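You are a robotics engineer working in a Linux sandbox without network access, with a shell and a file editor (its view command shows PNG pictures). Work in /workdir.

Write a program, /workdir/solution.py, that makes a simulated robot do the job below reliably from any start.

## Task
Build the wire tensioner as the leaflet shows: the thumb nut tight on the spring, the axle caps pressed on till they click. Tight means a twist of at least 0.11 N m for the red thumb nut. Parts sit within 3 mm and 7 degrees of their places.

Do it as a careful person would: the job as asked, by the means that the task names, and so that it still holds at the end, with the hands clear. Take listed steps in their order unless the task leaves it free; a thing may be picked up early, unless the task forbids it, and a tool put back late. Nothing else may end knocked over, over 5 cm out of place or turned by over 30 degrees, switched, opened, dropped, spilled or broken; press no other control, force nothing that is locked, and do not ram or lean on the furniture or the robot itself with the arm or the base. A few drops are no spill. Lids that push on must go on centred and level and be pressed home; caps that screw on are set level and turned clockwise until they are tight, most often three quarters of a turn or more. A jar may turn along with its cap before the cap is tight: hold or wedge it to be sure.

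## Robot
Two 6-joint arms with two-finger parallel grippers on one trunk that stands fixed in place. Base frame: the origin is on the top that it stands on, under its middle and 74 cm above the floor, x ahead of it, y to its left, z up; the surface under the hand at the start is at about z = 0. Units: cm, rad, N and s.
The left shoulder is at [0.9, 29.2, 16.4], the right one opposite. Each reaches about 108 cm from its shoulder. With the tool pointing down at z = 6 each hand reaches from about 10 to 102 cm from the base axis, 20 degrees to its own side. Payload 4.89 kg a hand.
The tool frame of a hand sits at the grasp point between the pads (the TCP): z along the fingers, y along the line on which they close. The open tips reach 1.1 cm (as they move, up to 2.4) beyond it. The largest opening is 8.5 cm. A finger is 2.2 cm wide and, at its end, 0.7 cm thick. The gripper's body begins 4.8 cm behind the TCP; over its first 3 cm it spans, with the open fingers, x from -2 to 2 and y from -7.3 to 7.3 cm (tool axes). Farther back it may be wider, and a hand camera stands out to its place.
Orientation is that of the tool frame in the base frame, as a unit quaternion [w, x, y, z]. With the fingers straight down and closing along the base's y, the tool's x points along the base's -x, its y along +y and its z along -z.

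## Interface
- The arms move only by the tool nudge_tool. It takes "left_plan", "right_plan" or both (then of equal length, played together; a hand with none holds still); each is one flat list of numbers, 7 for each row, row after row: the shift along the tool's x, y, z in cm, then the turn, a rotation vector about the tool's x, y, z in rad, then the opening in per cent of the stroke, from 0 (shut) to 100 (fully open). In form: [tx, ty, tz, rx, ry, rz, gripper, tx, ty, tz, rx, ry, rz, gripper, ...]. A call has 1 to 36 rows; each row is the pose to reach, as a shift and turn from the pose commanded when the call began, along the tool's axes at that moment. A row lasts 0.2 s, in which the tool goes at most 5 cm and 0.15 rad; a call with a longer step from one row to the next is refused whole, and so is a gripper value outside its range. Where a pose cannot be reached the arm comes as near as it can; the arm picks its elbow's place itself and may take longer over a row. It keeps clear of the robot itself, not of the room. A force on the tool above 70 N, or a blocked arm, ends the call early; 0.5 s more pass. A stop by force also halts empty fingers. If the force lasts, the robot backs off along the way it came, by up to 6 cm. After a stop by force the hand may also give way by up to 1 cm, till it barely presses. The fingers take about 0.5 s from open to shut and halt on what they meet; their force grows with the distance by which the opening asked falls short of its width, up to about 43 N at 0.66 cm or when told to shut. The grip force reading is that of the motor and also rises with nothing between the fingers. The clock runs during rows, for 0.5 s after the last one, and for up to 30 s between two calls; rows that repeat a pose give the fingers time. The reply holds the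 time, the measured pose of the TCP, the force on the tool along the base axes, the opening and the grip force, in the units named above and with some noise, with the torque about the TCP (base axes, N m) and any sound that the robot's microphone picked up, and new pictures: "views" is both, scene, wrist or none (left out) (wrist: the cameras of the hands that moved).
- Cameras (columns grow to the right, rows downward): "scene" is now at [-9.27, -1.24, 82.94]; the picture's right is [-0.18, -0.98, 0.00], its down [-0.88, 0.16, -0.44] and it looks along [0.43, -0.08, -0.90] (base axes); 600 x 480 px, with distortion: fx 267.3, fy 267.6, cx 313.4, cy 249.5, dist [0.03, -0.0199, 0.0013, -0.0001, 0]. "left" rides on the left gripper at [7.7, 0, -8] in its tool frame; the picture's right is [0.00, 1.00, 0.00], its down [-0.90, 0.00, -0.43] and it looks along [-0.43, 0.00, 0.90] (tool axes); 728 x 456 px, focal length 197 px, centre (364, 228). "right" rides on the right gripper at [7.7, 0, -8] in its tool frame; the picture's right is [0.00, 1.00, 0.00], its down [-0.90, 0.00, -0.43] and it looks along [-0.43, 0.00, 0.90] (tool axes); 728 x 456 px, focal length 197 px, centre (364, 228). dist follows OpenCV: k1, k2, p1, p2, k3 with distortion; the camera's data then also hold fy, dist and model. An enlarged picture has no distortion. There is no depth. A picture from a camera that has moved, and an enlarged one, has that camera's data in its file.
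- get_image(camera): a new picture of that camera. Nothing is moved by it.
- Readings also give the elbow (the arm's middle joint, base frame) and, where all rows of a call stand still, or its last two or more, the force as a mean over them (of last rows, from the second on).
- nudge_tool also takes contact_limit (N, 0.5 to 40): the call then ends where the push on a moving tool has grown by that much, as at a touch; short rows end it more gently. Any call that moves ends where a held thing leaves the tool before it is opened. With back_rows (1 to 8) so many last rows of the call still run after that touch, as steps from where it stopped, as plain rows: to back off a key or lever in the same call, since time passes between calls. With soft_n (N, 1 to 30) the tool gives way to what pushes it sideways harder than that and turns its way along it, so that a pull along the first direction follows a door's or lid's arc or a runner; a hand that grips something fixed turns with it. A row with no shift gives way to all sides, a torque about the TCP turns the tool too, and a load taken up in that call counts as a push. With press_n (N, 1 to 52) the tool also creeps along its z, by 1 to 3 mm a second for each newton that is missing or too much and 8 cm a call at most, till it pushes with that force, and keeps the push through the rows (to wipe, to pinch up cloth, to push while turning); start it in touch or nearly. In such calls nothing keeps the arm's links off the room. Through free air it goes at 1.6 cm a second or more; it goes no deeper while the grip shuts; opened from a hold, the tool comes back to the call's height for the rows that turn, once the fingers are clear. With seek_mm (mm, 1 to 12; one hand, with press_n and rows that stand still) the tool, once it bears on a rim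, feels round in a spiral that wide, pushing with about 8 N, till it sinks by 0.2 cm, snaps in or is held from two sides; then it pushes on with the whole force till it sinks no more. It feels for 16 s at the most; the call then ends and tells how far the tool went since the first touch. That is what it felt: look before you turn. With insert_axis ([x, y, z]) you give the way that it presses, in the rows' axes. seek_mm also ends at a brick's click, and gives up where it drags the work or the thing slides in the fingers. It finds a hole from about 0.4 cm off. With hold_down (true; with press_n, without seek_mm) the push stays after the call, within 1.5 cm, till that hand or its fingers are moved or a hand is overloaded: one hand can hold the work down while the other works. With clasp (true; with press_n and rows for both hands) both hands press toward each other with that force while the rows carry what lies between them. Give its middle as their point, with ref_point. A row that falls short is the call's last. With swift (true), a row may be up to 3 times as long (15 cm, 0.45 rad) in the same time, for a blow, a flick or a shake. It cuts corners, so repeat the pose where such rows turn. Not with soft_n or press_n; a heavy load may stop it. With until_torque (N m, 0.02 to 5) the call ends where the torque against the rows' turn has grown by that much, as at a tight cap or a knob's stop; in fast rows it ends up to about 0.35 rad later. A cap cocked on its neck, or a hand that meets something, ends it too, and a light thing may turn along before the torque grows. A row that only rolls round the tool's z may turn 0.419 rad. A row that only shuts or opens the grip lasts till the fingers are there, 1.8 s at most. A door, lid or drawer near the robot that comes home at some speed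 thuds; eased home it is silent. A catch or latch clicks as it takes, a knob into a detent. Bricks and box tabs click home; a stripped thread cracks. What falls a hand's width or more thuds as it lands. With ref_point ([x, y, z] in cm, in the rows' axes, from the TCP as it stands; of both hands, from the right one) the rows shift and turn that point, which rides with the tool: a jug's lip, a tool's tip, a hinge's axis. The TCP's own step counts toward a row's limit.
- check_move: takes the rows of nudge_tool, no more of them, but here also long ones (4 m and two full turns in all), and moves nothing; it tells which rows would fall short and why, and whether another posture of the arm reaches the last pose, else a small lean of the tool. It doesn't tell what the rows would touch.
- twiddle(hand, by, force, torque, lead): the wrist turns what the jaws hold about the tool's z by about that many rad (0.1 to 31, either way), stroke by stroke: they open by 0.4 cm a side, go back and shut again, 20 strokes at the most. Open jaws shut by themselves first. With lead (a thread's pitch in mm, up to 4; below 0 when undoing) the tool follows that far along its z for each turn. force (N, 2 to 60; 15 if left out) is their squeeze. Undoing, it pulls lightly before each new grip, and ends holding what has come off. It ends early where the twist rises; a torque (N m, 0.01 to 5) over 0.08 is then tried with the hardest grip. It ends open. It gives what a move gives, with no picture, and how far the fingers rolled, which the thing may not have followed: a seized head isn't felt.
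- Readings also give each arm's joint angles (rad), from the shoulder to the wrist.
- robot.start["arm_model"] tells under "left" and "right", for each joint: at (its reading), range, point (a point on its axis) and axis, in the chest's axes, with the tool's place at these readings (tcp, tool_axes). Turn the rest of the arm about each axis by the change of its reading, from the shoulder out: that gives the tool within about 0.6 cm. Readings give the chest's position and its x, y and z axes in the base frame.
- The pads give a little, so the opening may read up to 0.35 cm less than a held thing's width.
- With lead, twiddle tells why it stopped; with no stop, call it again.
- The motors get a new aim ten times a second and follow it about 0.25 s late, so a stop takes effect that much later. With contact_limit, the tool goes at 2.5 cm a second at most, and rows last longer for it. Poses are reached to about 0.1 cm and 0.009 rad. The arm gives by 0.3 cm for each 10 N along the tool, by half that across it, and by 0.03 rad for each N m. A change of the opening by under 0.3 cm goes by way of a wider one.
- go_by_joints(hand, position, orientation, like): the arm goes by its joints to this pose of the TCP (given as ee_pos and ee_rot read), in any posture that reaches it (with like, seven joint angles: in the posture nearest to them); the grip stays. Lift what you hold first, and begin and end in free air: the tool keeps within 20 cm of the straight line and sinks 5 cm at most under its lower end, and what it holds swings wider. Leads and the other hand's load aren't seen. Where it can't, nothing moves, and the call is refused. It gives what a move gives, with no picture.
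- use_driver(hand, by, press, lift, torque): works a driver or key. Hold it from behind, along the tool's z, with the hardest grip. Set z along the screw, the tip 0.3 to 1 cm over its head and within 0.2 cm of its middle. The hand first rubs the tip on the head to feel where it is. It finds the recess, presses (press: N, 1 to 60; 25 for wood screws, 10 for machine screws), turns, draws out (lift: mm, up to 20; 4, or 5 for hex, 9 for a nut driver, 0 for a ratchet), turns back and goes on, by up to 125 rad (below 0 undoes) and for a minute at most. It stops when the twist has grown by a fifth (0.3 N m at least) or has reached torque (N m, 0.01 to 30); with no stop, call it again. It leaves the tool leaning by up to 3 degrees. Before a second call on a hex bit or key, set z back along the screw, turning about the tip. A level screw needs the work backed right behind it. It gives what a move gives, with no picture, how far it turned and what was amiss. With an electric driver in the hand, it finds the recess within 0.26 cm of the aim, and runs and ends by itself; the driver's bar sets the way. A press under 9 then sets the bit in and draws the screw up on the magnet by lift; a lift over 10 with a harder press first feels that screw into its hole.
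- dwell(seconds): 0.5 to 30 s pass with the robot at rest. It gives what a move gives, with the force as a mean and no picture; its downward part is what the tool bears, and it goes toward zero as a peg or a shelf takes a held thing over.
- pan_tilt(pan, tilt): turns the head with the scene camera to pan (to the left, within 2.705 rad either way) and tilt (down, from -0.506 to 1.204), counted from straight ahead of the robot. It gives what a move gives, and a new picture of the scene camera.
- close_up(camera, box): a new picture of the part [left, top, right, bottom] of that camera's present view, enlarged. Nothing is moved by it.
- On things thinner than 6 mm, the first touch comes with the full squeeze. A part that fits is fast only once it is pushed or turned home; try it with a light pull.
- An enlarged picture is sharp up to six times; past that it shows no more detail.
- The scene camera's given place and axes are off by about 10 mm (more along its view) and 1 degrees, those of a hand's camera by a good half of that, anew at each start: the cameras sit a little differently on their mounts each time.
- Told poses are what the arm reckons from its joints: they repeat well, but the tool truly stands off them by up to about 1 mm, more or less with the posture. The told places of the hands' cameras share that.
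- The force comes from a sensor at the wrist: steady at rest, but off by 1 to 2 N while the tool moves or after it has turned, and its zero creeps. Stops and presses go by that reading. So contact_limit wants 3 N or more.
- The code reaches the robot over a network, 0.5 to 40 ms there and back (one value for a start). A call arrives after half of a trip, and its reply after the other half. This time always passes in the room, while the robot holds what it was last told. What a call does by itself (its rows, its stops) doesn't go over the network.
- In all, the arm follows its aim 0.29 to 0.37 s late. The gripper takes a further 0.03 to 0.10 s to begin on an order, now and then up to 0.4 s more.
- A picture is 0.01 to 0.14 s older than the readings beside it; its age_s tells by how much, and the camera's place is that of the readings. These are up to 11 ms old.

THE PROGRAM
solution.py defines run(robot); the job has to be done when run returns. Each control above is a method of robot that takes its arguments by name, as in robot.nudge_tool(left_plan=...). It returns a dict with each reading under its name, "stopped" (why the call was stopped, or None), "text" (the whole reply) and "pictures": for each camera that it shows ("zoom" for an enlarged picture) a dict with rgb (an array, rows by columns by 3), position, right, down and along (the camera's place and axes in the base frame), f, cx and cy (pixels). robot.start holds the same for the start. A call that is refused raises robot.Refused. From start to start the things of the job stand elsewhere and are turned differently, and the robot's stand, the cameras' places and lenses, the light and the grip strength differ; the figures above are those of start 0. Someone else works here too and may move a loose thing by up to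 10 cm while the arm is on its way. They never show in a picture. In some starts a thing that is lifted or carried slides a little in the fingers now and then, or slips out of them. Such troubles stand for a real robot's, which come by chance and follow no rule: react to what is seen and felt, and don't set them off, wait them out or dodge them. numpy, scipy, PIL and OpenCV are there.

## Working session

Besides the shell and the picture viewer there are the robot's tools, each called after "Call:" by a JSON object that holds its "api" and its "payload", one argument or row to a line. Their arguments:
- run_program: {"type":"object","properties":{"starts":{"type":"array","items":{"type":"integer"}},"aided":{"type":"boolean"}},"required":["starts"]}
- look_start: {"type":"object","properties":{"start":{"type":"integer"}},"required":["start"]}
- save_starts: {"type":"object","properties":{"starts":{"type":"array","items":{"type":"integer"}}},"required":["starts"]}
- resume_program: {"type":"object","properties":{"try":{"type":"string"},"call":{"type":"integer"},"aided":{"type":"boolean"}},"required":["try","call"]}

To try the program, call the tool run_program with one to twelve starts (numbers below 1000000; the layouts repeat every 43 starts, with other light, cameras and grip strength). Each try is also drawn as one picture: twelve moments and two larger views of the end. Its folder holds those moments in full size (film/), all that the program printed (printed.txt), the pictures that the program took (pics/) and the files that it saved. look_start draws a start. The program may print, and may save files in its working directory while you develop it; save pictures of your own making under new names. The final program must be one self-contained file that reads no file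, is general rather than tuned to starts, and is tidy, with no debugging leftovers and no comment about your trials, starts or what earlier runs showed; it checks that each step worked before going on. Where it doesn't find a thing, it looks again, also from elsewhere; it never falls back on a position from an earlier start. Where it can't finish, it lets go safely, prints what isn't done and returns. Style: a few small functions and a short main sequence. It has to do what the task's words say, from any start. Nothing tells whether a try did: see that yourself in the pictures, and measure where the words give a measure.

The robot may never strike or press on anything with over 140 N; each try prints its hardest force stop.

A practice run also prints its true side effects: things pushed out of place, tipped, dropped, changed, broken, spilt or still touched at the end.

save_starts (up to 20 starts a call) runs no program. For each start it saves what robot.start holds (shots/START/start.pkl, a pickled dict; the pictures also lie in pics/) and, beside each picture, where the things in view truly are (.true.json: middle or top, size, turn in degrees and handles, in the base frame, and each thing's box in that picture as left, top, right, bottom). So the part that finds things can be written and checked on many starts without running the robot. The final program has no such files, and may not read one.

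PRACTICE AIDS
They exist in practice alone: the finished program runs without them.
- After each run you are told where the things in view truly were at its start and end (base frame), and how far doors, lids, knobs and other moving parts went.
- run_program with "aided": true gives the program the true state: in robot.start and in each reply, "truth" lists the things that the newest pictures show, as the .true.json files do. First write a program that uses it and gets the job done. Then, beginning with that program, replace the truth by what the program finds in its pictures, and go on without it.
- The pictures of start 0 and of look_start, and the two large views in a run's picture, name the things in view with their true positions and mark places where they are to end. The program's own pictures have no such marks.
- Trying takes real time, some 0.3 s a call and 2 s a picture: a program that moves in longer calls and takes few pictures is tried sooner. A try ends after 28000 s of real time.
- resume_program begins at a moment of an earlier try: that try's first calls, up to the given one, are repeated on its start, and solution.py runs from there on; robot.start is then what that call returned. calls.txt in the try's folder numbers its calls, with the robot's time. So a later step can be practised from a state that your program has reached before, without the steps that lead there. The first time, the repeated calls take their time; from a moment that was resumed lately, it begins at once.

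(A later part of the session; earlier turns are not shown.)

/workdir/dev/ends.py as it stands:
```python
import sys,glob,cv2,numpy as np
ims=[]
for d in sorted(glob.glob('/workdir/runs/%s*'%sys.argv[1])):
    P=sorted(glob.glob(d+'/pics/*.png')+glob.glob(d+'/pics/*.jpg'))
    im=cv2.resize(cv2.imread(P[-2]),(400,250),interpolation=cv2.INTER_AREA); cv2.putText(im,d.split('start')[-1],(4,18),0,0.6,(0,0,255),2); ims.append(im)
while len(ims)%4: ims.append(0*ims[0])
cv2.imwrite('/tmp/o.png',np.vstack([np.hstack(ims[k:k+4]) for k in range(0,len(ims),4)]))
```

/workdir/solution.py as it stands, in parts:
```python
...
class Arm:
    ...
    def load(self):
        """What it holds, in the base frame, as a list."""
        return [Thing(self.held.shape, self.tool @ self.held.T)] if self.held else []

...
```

Call:
{"api": "run_program", "payload": {
  "starts": [1033,1034,1035,1037,1038,1039,1040,1041]
}}

```text
start 1033: the program ran to its end; ended at 866 s after 494 calls; force stops 0; side effects: none; picture: runs/037_start1033/film.png
truly, at the start (base frame, cm): felt pad middle [20.6, 27.1, 1.3], turned 140.0 degrees; felt pad middle [-4.1, 16.6, 0.5], turned 20.0 degrees; pressure disc middle [25.8, 12.8, 1.4], turned 143.0 degrees; large wire pulley middle [24.7, -40.4, 0.6], turned -180.0 degrees; small wire pulley middle [10.8, -25.1, 1.4], turned 161.0 degrees; wire guide middle [20.9, -18.1, 2.6], turned 81.0 degrees; red thumb nut middle [-0.6, -8.3, 0.7], turned -137.0 degrees; axle cap middle [28.6, -30.4, 0.8], turned 92.0 degrees; tensioner leaflet middle [43.5, 1.2, 13.3], turned -97.0 degrees; grease tin middle [56.0, -51.0, 3.0], turned -78.0 degrees; flux tin middle [49.0, -59.0, 1.8], turned -78.0 degrees
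truly, at the end (base frame, cm): felt pad middle [18.4, 1.9, 2.6], turned 123.0 degrees; felt pad middle [18.5, 2.0, 3.5], turned -28.0 degrees; pressure disc middle [18.5, 1.9, 4.6], turned 116.0 degrees; brake spring middle [18.5, 1.9, 6.1], turned 16.0 degrees; large wire pulley middle [15.2, -3.2, 3.0], turned -162.0 degrees; small wire pulley middle [19.2, -6.6, 3.0], turned 179.0 degrees; wire guide middle [14.7, 5.6, 3.4], turned 89.0 degrees; red thumb nut middle [18.4, 2.0, 7.6], turned 180.0 degrees; axle cap middle [19.2, -6.6, 4.5], turned 90.0 degrees; axle cap middle [15.2, -3.2, 4.5], turned -102.0 degrees; tensioner leaflet middle [43.5, 1.2, 13.3], turned -97.0 degrees; tensioner plate middle [17.0, -1.0, 4.1], turned -90.0 degrees; pulley board middle [16.8, -23.6, 1.1], turned -89.0 degrees; brake board middle [19.2, 21.9, 0.8], turned -87.0 degrees
setback: the right arm did not get there: stopped in row 10 (right hand): the held thing left the tool; the commanded pose is now the measured one
the wire tensioner is built

start 1034: the program ran to its end; ended at 787 s after 451 calls; force stops 0; side effects: none; picture: runs/037_start1034/film.png
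truly, at the start (base frame, cm): felt pad middle [26.7, 27.3, 1.3], turned 99.0 degrees; felt pad middle [38.2, 28.3, 0.5], turned 59.0 degrees; pressure disc middle [26.1, 15.7, 1.4], turned -32.0 degrees; brake spring middle [11.5, 19.5, 0.9], turned 93.0 degrees; large wire pulley middle [22.2, -16.7, 1.4], turned -3.0 degrees; small wire pulley middle [37.2, -27.7, 1.1], turned 135.0 degrees; wire guide middle [31.2, -29.7, 2.6], turned 158.0 degrees; red thumb nut middle [7.7, 7.5, 0.7], turned -20.0 degrees; axle cap middle [14.0, -9.2, 0.8], turned 53.0 degrees; axle cap middle [12.1, -4.2, 0.8], turned -123.0 degrees; tensioner leaflet middle [53.8, 0.3, 13.3], turned -93.0 degrees; pulley board middle [26.8, -24.6, 1.1], turned -75.0 degrees; brake board middle [27.0, 20.5, 0.8], turned -90.0 degrees; tensioner plate middle [27.0, -1.0, 4.1], turned -90.0 degrees; grease tin middle [66.0, -51.0, 3.0], turned -78.0 degrees; flux tin middle [59.0, -59.0, 1.8], turned -78.0 degrees
truly, at the end (base frame, cm): felt pad middle [28.6, 2.0, 2.6], turned 81.0 degrees; felt pad middle [28.5, 2.0, 3.5], turned 59.0 degrees; pressure disc middle [28.5, 2.0, 4.6], turned -36.0 degrees; brake spring middle [28.5, 2.1, 6.1], turned 67.0 degrees; large wire pulley middle [25.3, -3.3, 3.0], turned 6.0 degrees; small wire pulley middle [29.4, -6.6, 3.0], turned -147.0 degrees; wire guide middle [24.7, 5.5, 3.4], turned -90.0 degrees; red thumb nut middle [28.5, 2.0, 7.6], turned -79.0 degrees; axle cap middle [25.4, -3.3, 4.5], turned 50.0 degrees; axle cap middle [29.4, -6.6, 4.5], turned -146.0 degrees; tensioner plate middle [27.1, -1.1, 4.1], turned -89.0 degrees; tensioner leaflet middle [53.8, 0.3, 13.3], turned -93.0 degrees; brake board middle [27.0, 20.5, 0.8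], turned -90.0 degrees
setback: the fingers did not shut on the felt pad as they should
the wire tensioner is built

start 1035: the program ran to its end; ended at 749 s after 421 calls; force stops 0; side effects: none; picture: runs/037_start1035/film.png
truly, at the start (base frame, cm): felt pad middle [12.8, 30.7, 0.5], turned -158.0 degrees; felt pad middle [24.0, 12.2, 1.3], turned -123.0 degrees; pressure disc middle [18.1, -5.5, 0.6], turned 4.0 degrees; brake spring middle [31.7, 35.3, 0.9], turned -99.0 degrees; large wire pulley middle [16.3, 1.9, 0.6], turned 156.0 degrees; small wire pulley middle [35.4, -15.1, 1.4], turned -98.0 degrees; wire guide middle [40.2, -31.6, 1.8], turned 29.0 degrees; red thumb nut middle [36.2, 18.7, 1.2], turned 106.0 degrees; axle cap middle [36.0, -19.0, 1.6], turned -169.0 degrees; axle cap middle [37.3, -5.3, 0.8], turned 168.0 degrees; tensioner leaflet middle [53.0, 0.4, 13.3], turned -95.0 degrees; grease tin middle [66.0, -51.0, 3.0], turned -78.0 degrees; brake board middle [27.0, 20.5, 0.8], turned -90.0 degrees; flux tin middle [59.0, -59.0, 1.8], turned -78.0 degrees; varnish tin middle [64.0, 52.0, 6.0], turned -78.0 degrees; tensioner plate middle [27.0, -1.0, 4.1], turned -90.0 degrees
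truly, at the end (base frame, cm): felt pad middle [28.4, 1.9, 2.6], turned 169.0 degrees; felt pad middle [28.4, 1.9, 3.5], turned -139.0 degrees; pressure disc middle [28.4, 1.9, 4.6], turned 1.0 degrees; brake spring middle [28.5, 2.0, 6.1], turned -116.0 degrees; large wire pulley middle [25.1, -3.2, 3.0], turned 92.0 degrees; small wire pulley middle [29.1, -6.7, 3.0], turned -73.0 degrees; wire guide middle [24.6, 5.6, 3.4], turned 89.0 degrees; red thumb nut middle [28.3, 1.9, 7.6], turned 87.0 degrees; axle cap middle [29.0, -6.7, 4.5], turned -144.0 degrees; axle cap middle [25.1, -3.2, 4.5], turned -178.0 degrees; tensioner plate middle [26.9, -1.1, 4.1], turned -91.0 degrees; tensioner leaflet middle [53.0, 0.4, 13.3], turned -95.0 degrees; brake board middle [27.0, 20.5, 0.8], turned -90.0 degrees; pulley board middle [27.5, -24.0, 1.1], turned -91.0 degrees
the wire tensioner is built

start 1037: the program ran to its end; ended at 742 s after 427 calls; force stops 0; side effects: none; picture: runs/037_start1037/film.png
truly, at the start (base frame, cm): felt pad middle [41.0, 27.1, 0.5], turned -117.0 degrees; felt pad middle [12.1, 2.0, 0.5], turned -73.0 degrees; pressure disc middle [34.3, 11.0, 1.4], turned 50.0 degrees; brake spring middle [27.9, 38.8, 0.9], turned -15.0 degrees; large wire pulley middle [21.3, -18.7, 1.4], turned 106.0 degrees; small wire pulley middle [10.3, -23.0, 0.6], turned -85.0 degrees; wire guide middle [29.3, -32.4, 2.6], turned 49.0 degrees; red thumb nut middle [40.4, 37.3, 0.7], turned 113.0 degrees; axle cap middle [32.6, -30.6, 1.6], turned 168.0 degrees; axle cap middle [34.9, -5.9, 0.8], turned 134.0 degrees; tensioner leaflet middle [50.7, 0.1, 13.3], turned -88.0 degrees; grease tin middle [66.0, -51.0, 3.0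], turned -78.0 degrees; flux tin middle [59.0, -59.0, 1.8], turned -78.0 degrees; tensioner plate middle [27.0, -1.0, 4.1], turned -90.0 degrees
truly, at the end (base frame, cm): felt pad middle [28.4, 2.1, 2.6], turned 156.0 degrees; felt pad middle [28.4, 2.1, 3.5], turned -43.0 degrees; pressure disc middle [28.4, 2.1, 4.6], turned 33.0 degrees; brake spring middle [28.3, 2.0, 6.1], turned -30.0 degrees; large wire pulley middle [25.2, -3.2, 3.0], turned 73.0 degrees; small wire pulley middle [29.2, -6.5, 3.0], turned -161.0 degrees; wire guide middle [24.6, 5.6, 3.4], turned 90.0 degrees; red thumb nut middle [28.4, 2.1, 7.6], turned -7.0 degrees; axle cap middle [29.2, -6.5, 4.5], turned -177.0 degrees; axle cap middle [25.2, -3.1, 4.5], turned 121.0 degrees; tensioner plate middle [27.0, -0.9, 4.1], turned -90.0 degrees; tensioner leaflet middle [50.7, 0.1, 13.3], turned -88.0 degrees; pulley board middle [27.4, -23.3, 1.1], turned -88.0 degrees; brake board middle [27.0, 20.5, 0.8], turned -90.0 degrees
the wire tensioner is built

start 1038: the program ran to its end; ended at 803 s after 428 calls; force stops 0; side effects: none; picture: runs/037_start1038/film.png
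truly, at the start (base frame, cm): felt pad middle [29.1, 34.4, 1.3], turned -9.0 degrees; felt pad middle [18.1, 21.5, 1.1], turned -167.0 degrees; pressure disc middle [15.4, 13.0, 0.6], turned -121.0 degrees; brake spring middle [16.6, 31.4, 0.9], turned 149.0 degrees; large wire pulley middle [34.4, -21.3, 1.4], turned -152.0 degrees; small wire pulley middle [36.7, 12.6, 0.6], turned -75.0 degrees; wire guide middle [24.1, -23.7, 2.6], turned -123.0 degrees; red thumb nut middle [46.5, 34.0, 0.7], turned -163.0 degrees; axle cap middle [43.7, -29.4, 0.8], turned -108.0 degrees; axle cap middle [10.6, 0.9, 0.8], turned -90.0 degrees; tensioner leaflet middle [51.0, 8.3, 13.3], turned -89.0 degrees; tensioner plate middle [27.0, 9.0, 4.1], turned -90.0 degrees; grease tin middle [66.0, -41.0, 3.0], turned -78.0 degrees; flux tin middle [59.0, -49.0, 1.8], turned -78.0 degrees; brake board middle [27.0, 30.5, 0.8], turned -90.0 degrees; pulley board middle [27.0, -13.3, 1.1], turned -76.0 degrees
truly, at the end (base frame, cm): felt pad middle [28.2, 12.2, 3.5], turned -46.0 degrees; felt pad middle [28.2, 12.2, 2.6], turned 177.0 degrees; pressure disc middle [28.2, 12.2, 4.6], turned -133.0 degrees; brake spring middle [28.3, 12.2, 6.1], turned 125.0 degrees; large wire pulley middle [25.1, 6.9, 3.0], turned -108.0 degrees; small wire pulley middle [29.2, 3.6, 3.0], turned -3.0 degrees; wire guide middle [24.4, 15.7, 3.4], turned -88.0 degrees; red thumb nut middle [28.2, 12.2, 7.6], turned 140.0 degrees; axle cap middle [25.1, 6.9, 4.5], turned -58.0 degrees; axle cap middle [29.2, 3.6, 4.5], turned -102.0 degrees; tensioner plate middle [26.9, 9.1, 4.1], turned -89.0 degrees; tensioner leaflet middle [51.0, 8.3, 13.3], turned -89.0 degrees; pulley board middle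 [27.0, -13.3, 1.1], turned -76.0 degrees
the wire tensioner is built

start 1039: the program ran to its end; ended at 839 s after 443 calls; force stops 0; side effects: none; picture: runs/037_start1039/film.png
truly, at the start (base frame, cm): felt pad middle [38.5, 29.0, 0.5], turned 4.0 degrees; pressure disc middle [10.9, -8.8, 0.6], turned -128.0 degrees; brake spring middle [15.3, 16.6, 0.9], turned -25.0 degrees; large wire pulley middle [29.2, -38.6, 0.6], turned 124.0 degrees; small wire pulley middle [34.3, -13.6, 1.4], turned 109.0 degrees; wire guide middle [10.7, -17.5, 1.8], turned -68.0 degrees; red thumb nut middle [32.0, 29.3, 1.5], turned -57.0 degrees; axle cap middle [48.1, -27.8, 0.8], turned 8.0 degrees; axle cap middle [23.4, -11.5, 0.7], turned 2.0 degrees; tensioner leaflet middle [51.9, 1.1, 13.3], turned -83.0 degrees; flux tin middle [59.0, -59.0, 1.8], turned -78.0 degrees; grease tin middle [66.0, -51.0, 3.0], turned -78.0 degrees; tensioner plate middle [27.0, -1.0, 4.1], turned -90.0 degrees; brake board middle [27.0, 20.5, 0.8], turned -90.0 degrees; pulley board middle [27.0, -22.5, 1.1], turned -90.0 degrees
truly, at the end (base frame, cm): felt pad middle [28.5, 2.0, 2.6], turned 66.0 degrees; felt pad middle [28.5, 2.0, 3.5], turned 3.0 degrees; pressure disc middle [28.5, 2.0, 4.6], turned -134.0 degrees; brake spring middle [28.6, 2.0, 6.1], turned -48.0 degrees; large wire pulley middle [25.3, -3.2, 3.0], turned 80.0 degrees; small wire pulley middle [29.3, -6.7, 3.0], turned -179.0 degrees; wire guide middle [24.7, 5.5, 3.4], turned -90.0 degrees; red thumb nut middle [28.5, 2.0, 7.6], turned -95.0 degrees; axle cap middle [25.3, -3.2, 4.5], turned 62.0 degrees; axle cap middle [29.2, -6.6, 4.5], turned -109.0 degrees;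 tensioner plate middle [27.1, -1.0, 4.1], turned -90.0 degrees; tensioner leaflet middle [51.9, 1.1, 13.3], turned -83.0 degrees; brake board middle [27.0, 20.5, 0.8], turned -90.0 degrees; pulley board middle [27.0, -22.5, 1.1], turned -90.0 degrees
the wire tensioner is built

start 1040: the program ran to its end; ended at 704 s after 413 calls; force stops 0; side effects: none; picture: runs/037_start1040/film.png
truly, at the start (base frame, cm): felt pad middle [34.8, 35.3, 0.5], turned 2.0 degrees; felt pad middle [12.8, 19.1, 0.5], turned -12.0 degrees; pressure disc middle [27.3, 21.4, 1.4], turned 36.0 degrees; brake spring middle [28.7, 33.3, 0.9], turned -26.0 degrees; large wire pulley middle [35.8, -14.2, 1.3], turned -45.0 degrees; small wire pulley middle [20.1, -32.2, 1.4], turned 106.0 degrees; wire guide middle [36.7, 0.4, 1.8], turned 148.0 degrees; red thumb nut middle [18.8, 11.3, 1.5], turned 36.0 degrees; axle cap middle [29.2, -35.9, 0.8], turned 106.0 degrees; axle cap middle [17.7, -5.7, 0.8], turned -45.0 degrees; tensioner leaflet middle [53.5, -0.3, 13.3], turned -97.0 degrees; grease tin middle [66.0, -51.0, 3.0], turned -78.0 degrees; varnish tin middle [64.0, 52.0, 6.0], turned -78.0 degrees; brake board middle [27.0, 20.5, 0.8], turned -90.0 degrees; flux tin middle [59.0, -59.0, 1.8], turned -78.0 degrees
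truly, at the end (base frame, cm): felt pad middle [28.4, 2.0, 3.5], turned -6.0 degrees; felt pad middle [28.4, 2.0, 2.6], turned -41.0 degrees; pressure disc middle [28.4, 2.0, 4.6], turned 30.0 degrees; brake spring middle [28.5, 2.0, 6.1], turned -39.0 degrees; large wire pulley middle [25.2, -3.2, 3.0], turned 16.0 degrees; small wire pulley middle [29.2, -6.6, 3.0], turned -130.0 degrees; wire guide middle [24.6, 5.6, 3.4], turned 90.0 degrees; red thumb nut middle [28.4, 2.0, 7.6], turned -6.0 degrees; axle cap middle [25.2, -3.2, 4.5], turned 113.0 degrees; axle cap middle [29.2, -6.6, 4.5], turned -33.0 degrees; tensioner plate middle [27.0, -1.0, 4.1], turned -90.0 degrees; tensioner leaflet middle [53.5, -0.3, 13.3], turned -97.0 degrees; pulley board middle [27.0, -22.5, 1.1], turned -90.0 degrees; brake board middle [27.0, 20.5, 0.8], turned -90.0 degrees
the wire tensioner is built

start 1041: the program ran to its end; ended at 747 s after 406 calls; force stops 0; side effects: none; picture: runs/037_start1041/film.png
truly, at the start (base frame, cm): felt pad middle [37.9, 31.1, 0.5], turned -89.0 degrees; felt pad middle [14.6, -0.8, 0.5], turned -119.0 degrees; pressure disc middle [18.5, 32.6, 0.6], turned 62.0 degrees; brake spring middle [35.6, 2.4, 0.9], turned -79.0 degrees; large wire pulley middle [18.7, -32.2, 1.4], turned -99.0 degrees; small wire pulley middle [24.4, -35.2, 1.3], turned 159.0 degrees; wire guide middle [36.4, -8.9, 1.8], turned -58.0 degrees; red thumb nut middle [19.1, 26.3, 1.5], turned -60.0 degrees; axle cap middle [31.0, -32.9, 1.6], turned 11.0 degrees; axle cap middle [11.3, -8.8, 0.8], turned -110.0 degrees; tensioner leaflet middle [50.8, -0.9, 13.3], turned -85.0 degrees; grease tin middle [66.0, -51.0, 3.0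], turned -78.0 degrees; brake board middle [27.0, 20.5, 0.8], turned -90.0 degrees; flux tin middle [59.0, -59.0, 1.8], turned -78.0 degrees; pulley board middle [27.7, -25.0, 1.1], turned -92.0 degrees; tensioner plate middle [27.0, -1.0, 4.1], turned -90.0 degrees
truly, at the end (base frame, cm): felt pad middle [28.3, 2.0, 2.6], turned -95.0 degrees; felt pad middle [28.4, 2.0, 3.5], turned -132.0 degrees; pressure disc middle [28.4, 2.0, 4.6], turned 39.0 degrees; brake spring middle [28.4, 2.1, 6.1], turned -74.0 degrees; large wire pulley middle [25.2, -3.2, 3.0], turned -100.0 degrees; small wire pulley middle [29.1, -6.6, 3.0], turned -172.0 degrees; wire guide middle [24.6, 5.6, 3.4], turned -91.0 degrees; red thumb nut middle [28.4, 2.0, 7.6], turned -97.0 degrees; axle cap middle [29.1, -6.6, 4.5], turned 13.0 degrees; axle cap middle [25.1, -3.2, 4.5], turned -93.0 degrees; tensioner plate middle [26.9, -1.0, 4.1], turned -91.0 degrees; tensioner leaflet middle [50.8, -0.9, 13.3], turned -85.0 degrees; pulley board middle [27.7, -25.0, 1.1], turned -92.0 degrees; brake board middle [27.0, 20.5, 0.8], turned -90.0 degrees
the wire tensioner is built
```

```bash
cd /workdir && ls dev; (python3 dev/ends.py 037 || python3 ends.py 037) 2>&1 | tail -3
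```

```text
_res.py
a.png
app.py
b.png
b_short.py
c1.py
c2.py
cal.pkl
cal1.py
cal2.pkl
cal2.py
cal3.pkl
cam.py
capd.py
dims.py
ed.py
ends.py
evc.py
evd.py
evg.py
evset.py
fb.py
fb2.py
heldset.py
k1.py
k2.py
k3.py
lg.sh
lib0.py
lst.py
m1.py
m2.py
m3.py
m4.py
m5.py
m6.py
m7.py
m8.py
m9.py
mk1.py
mk2.py
mk3.py
mk4.py
mkres.py
mock.py
mont.py
off.py
op.py
p1.py
pairs.py
pr1.py
pr2.py
pr3.py
pr4.py
pr5.py
probe.py
rb.py
res.py
sm.py
spy.py
starts.py
t1.py
t2.py
t3.py
t4.py
t5.py
v1.py
v2.py
v3.py
v4.py
v5.py
v6.py
v7.py
vh.py
vh2.py
x_mess.py
```

View /tmp/o.png

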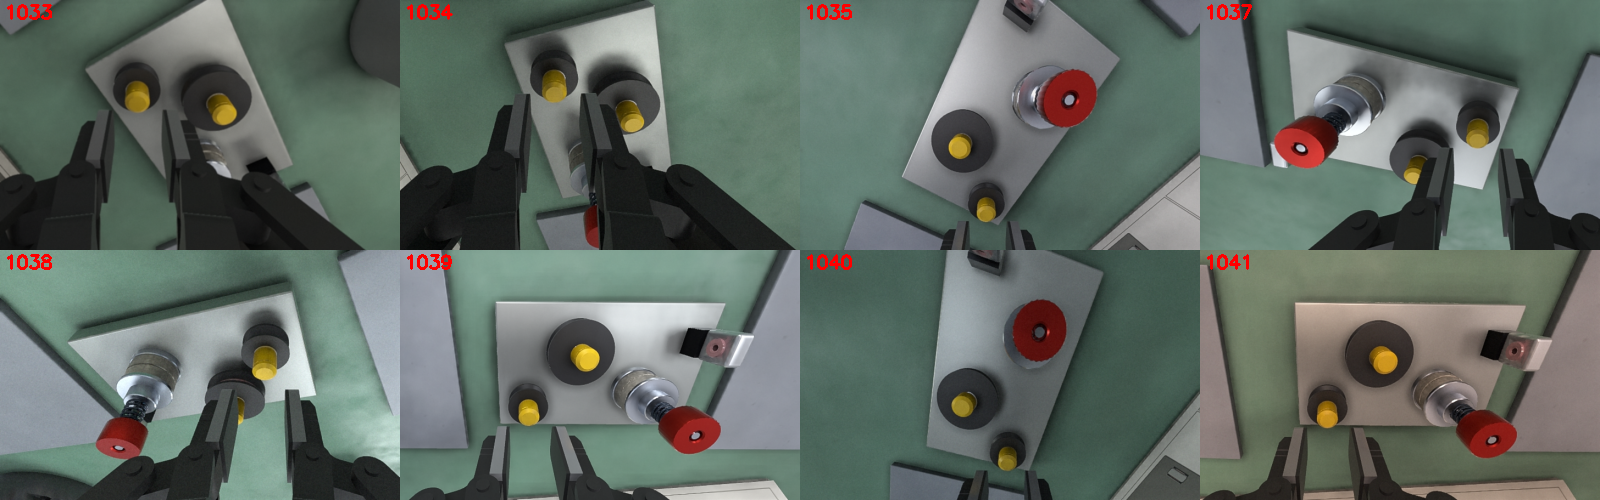

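```bash
cd /workdir; echo; for s in 1033 1034; do echo == $s; cat runs/037_start$s/printed.txt; ls runs/037_start$s | head; ls runs/037_start$s/pics | wc -l; done; grep -n -i "left the tool" runs/037_start1033/calls.txt | cut -c1-300; head -5 runs/037_start1034/calls.txt | cut -c1-200; grep -n "did not shut" -B25 -A6 solution.py | sed -n 1,70p
```

```text
== 1033
setback: the right arm did not get there: stopped in row 10 (right hand): the held thing left the tool; the commanded pose is now the measured one
the wire tensioner is built
calls.txt
film
film.png
pics
printed.txt
solution.py
306
== 1034
setback: the fingers did not shut on the felt pad as they should
the wire tensioner is built
calls.txt
film
film.png
pics
printed.txt
solution.py
284
1 1.9 s nudge_tool
2 6.7 s nudge_tool
3 9.0 s nudge_tool
4 10.6 s nudge_tool
5 15.5 s nudge_tool
1427-    points = apply(view.tool, points)
1428-    pixels, blur = view.project(points), 0.05 * view.scale(points.reshape(-1, 3).mean(0))
1429-    strengths = [view.slope(pixels, normal, blur) for normal in about(Z, circle(8)[:4])[:, :2, 0]]
1430-    return unit(np.concatenate([each - each.mean(-1, keepdims=True) for each in strengths], -1))
1431-
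1432-
1433-def track_held(arm):
1434-    """Finds how far the part has slid along the fingers since it was last seen, and returns that."""
1435-    check_held(arm)
1436-    before, arm.glimpse = arm.glimpse, held_view(arm)
1437-    points, slides = apply(arm.held.T, arm.held.shape.skin), np.linspace(-1.2, 1.2, 49)
1438-    points = points[before.shows(apply(before.tool, points), [solid.moved(before.tool) for solid in arm.held.solids])]
1439-    if not len(points):
1440-        return 0
1441-    likeness = edge_pattern(arm.glimpse, points + slides[:, None, None] * Z) @ edge_pattern(before, points)
1442-    slide = slides[np.argmax(likeness - 0.1 * np.abs(slides))]
1443-    arm.held = Thing(arm.held.shape, pose(slide * Z) @ arm.held.T)
1444-    return abs(slide)
1445-
1446-
1447-def close_on(arm, kind, T, width):
1448-    """Shuts the fingers on a part at that pose."""
1449-    arm.grip(0)
1450-    if abs(arm.read("finger_gap") - width) > 0.4:
1451-        arm.grip(width + SPARE_GAP)
1452:        raise Trouble(f"the fingers did not shut on the {kind.name} as they should")
1453-    between = inv(arm.tool) @ T
1454-    arm.held, arm.span = Thing(kind, pose(-between[1, 3] * Y) @ between), width
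1455-    arm.glimpse = held_view(arm)
1456-
1457-
1458-def pick_up(bench, part, views, targets):
```

View /workdir/runs/037_start1034/film.png

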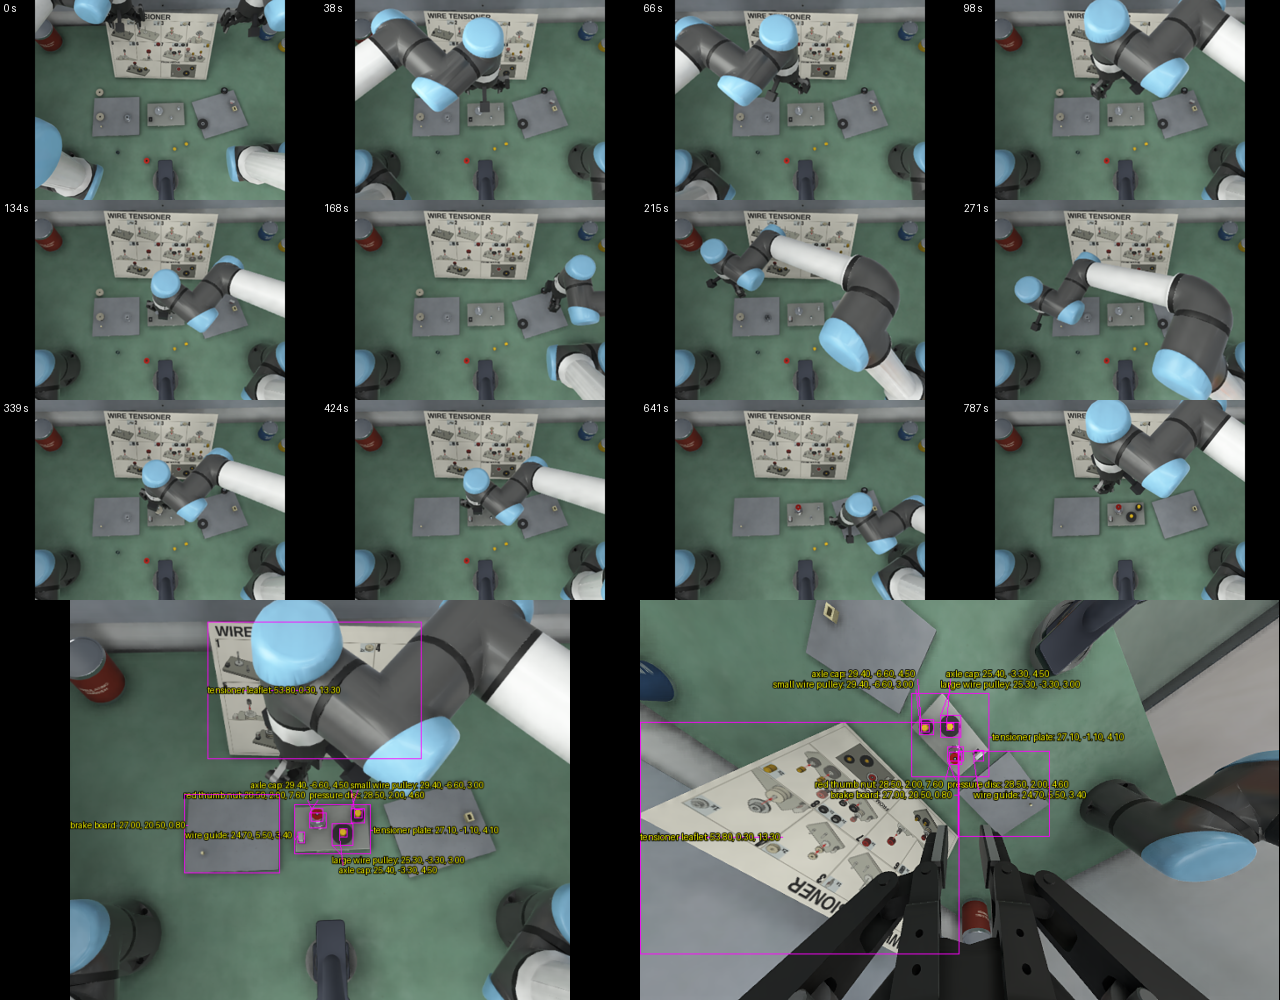

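```bash
cd /workdir && grep -n -i "guide" solution.py | cut -c1-170 | head -30; python3 - <<'E'
import json,glob
for f in sorted(glob.glob('shots/0/pics/*.true.json'))[:1]:
    d=json.load(open(f))
    items=d if isinstance(d,list) else d.get('things',d)
    for t in items:
        if 'guide' in json.dumps(t): print(json.dumps(t)[:900])
E
python3 - <<'E'
import cv2,glob,numpy as np
out=[]
for s in (1039,1040,1041,1035):
    fs=sorted(glob.glob(f'/workdir/runs/037_start{s}/pics/*.png'))
    print(s,fs[-3:])
E
```

```text
1:"""Builds the wire tensioner: guide, felt pads, disc, spring, thumb nut, pulleys, axle caps.
363:GUIDE = Kind("wire guide", "steel", [box(0.96, 1.95, -0.4, 1.8), box(0.6, 1.0, -1.8, -0.4),
366:KINDS = (NUT, CAP, LARGE_PULLEY, SMALL_PULLEY, SPRING, FELT, DISC, GUIDE)
807:def eyelet_weight(guide, views):
808:    """From 1 to 1.5, as clearly as a view shows the guide's pink eyelet: its grey edges alone are often faint."""
809:    points = apply(guide.T, EYELET)
810:    pink = max((is_pink(*tints(view, points)[1:]) & view.shows(points, guide.solids)).sum() for view in views)
832:    return Thing(kind, best.T, best.score * eyelet_weight(best, views)) if kind is GUIDE else best
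1050:    across = 0.4 if kind is GUIDE else 0.8 * kind.radius
1053:    if kind is GUIDE:
1176:STEPS = [Step(GUIDE, SOCKET, SOCKET_TOP, PLATE_TOP),
{"name": "wire guide", "centre": [27.7, -21.6, 2.6], "size": [1.0, 2.0, 3.6], "yaw": 92.0, "tilt": 0, "foot_top_z": [0.8, 4.4]}
1039 ['/workdir/runs/037_start1039/pics/479_zoom.png', '/workdir/runs/037_start1039/pics/484_zoom.png', '/workdir/runs/037_start1039/pics/485_zoom.png']
1040 ['/workdir/runs/037_start1040/pics/444_zoom.png', '/workdir/runs/037_start1040/pics/451_zoom.png', '/workdir/runs/037_start1040/pics/452_zoom.png']
1041 ['/workdir/runs/037_start1041/pics/437_zoom.png', '/workdir/runs/037_start1041/pics/445_zoom.png', '/workdir/runs/037_start1041/pics/446_zoom.png']
1035 ['/workdir/runs/037_start1035/pics/454_zoom.png', '/workdir/runs/037_start1035/pics/461_zoom.png', '/workdir/runs/037_start1035/pics/462_zoom.png']
```

```bash
cd /workdir && sed -n 358,367p solution.py; python3 - <<'E'
import cv2,numpy as np
ims=[cv2.imread(f) for f in ('runs/037_start1039/pics/485_zoom.png','runs/037_start1041/pics/446_zoom.png','runs/037_start1035/pics/462_zoom.png','runs/037_start1040/pics/452_zoom.png')]
ims=[cv2.resize(i,(728,456)) for i in ims]
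cv2.imwrite('/tmp/o2.png',np.vstack([np.hstack(ims[:2]),np.hstack(ims[2:])]))
E
cat src/*.py | cmp - solution.py && cmp solution.py runs/037_start1034/solution.py && echo final-in-place
```

```text
SMALL_PULLEY = ring_kind("small pulley", "dark", 3.0, 1.2, [1.41, 0.79])
DISC = Kind("pressure disc", "steel", [cylinder(3.58, -0.6, -0.42), cylinder(2.0, -0.42, 0.58)],
            [(0.8, 0.58), (0.8, -0.6)], band=(2.0, -0.3, 0.6))
CAP = Kind("axle cap", "yellow", [cylinder(1.4, -0.8, 0.56), cylinder(1.0, 0.775, 0.78)],
           [(0.7, -0.8), (1.41, 0.3)], band=(1.4, -0.8, 0.6))
GUIDE = Kind("wire guide", "steel", [box(0.96, 1.95, -0.4, 1.8), box(0.6, 1.0, -1.8, -0.4),
                                     cylinder(1.15, -0.55, 0.55).moved(pose(0.72 * Z) @ LYING)], band=(2.0, -0.3, 1.7))
EYELET = np.array([(side * 0.57, 0.42 * np.cos(a), 0.72 + 0.42 * np.sin(a)) for side in (-1, 1) for a in circle(12)])
KINDS = (NUT, CAP, LARGE_PULLEY, SMALL_PULLEY, SPRING, FELT, DISC, GUIDE)

final-in-place
```

View /tmp/o2.png

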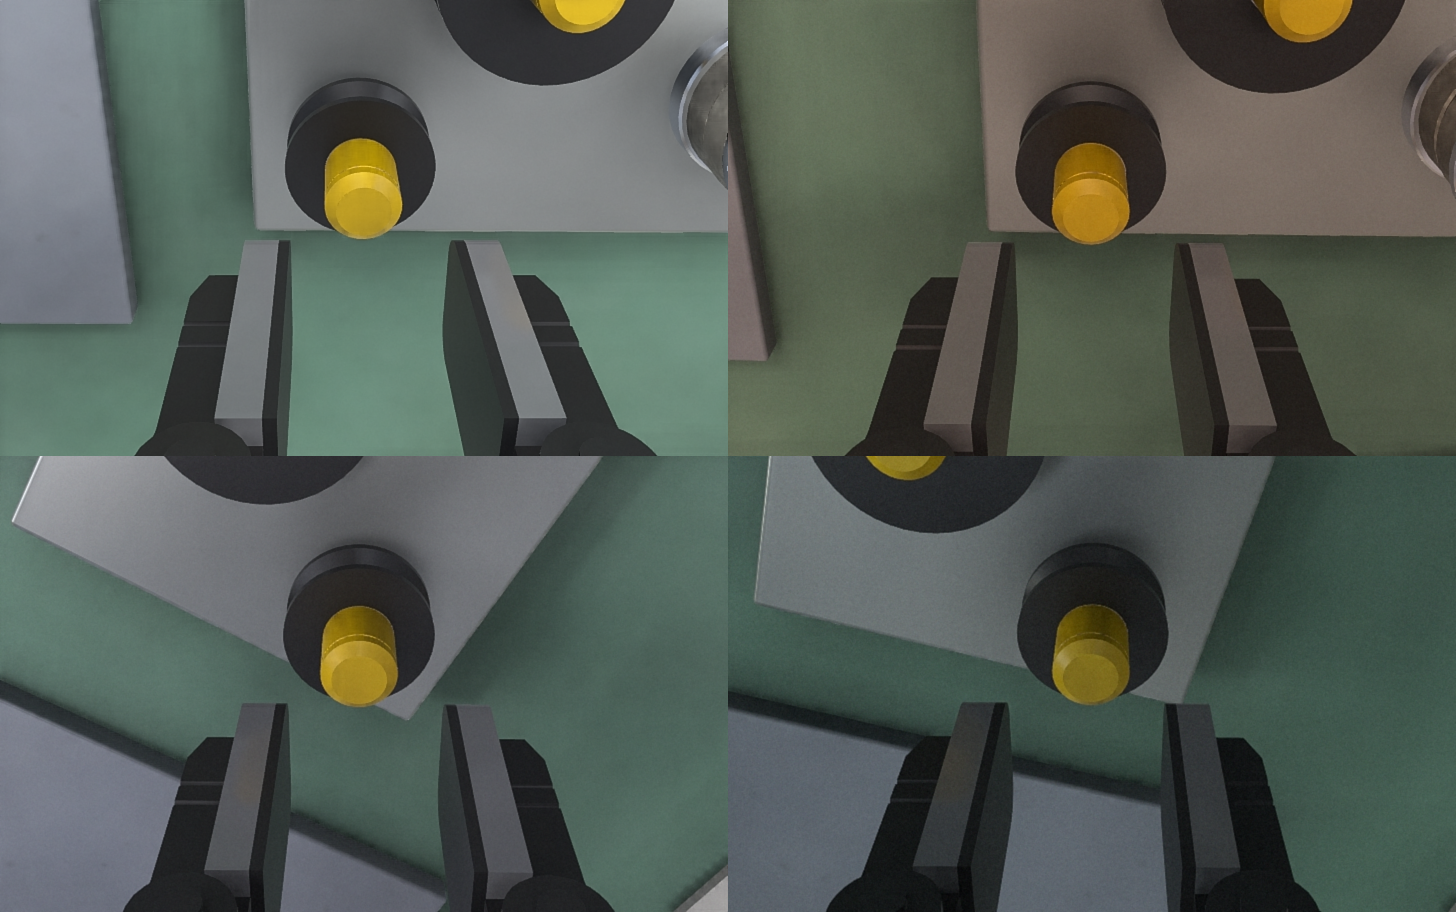

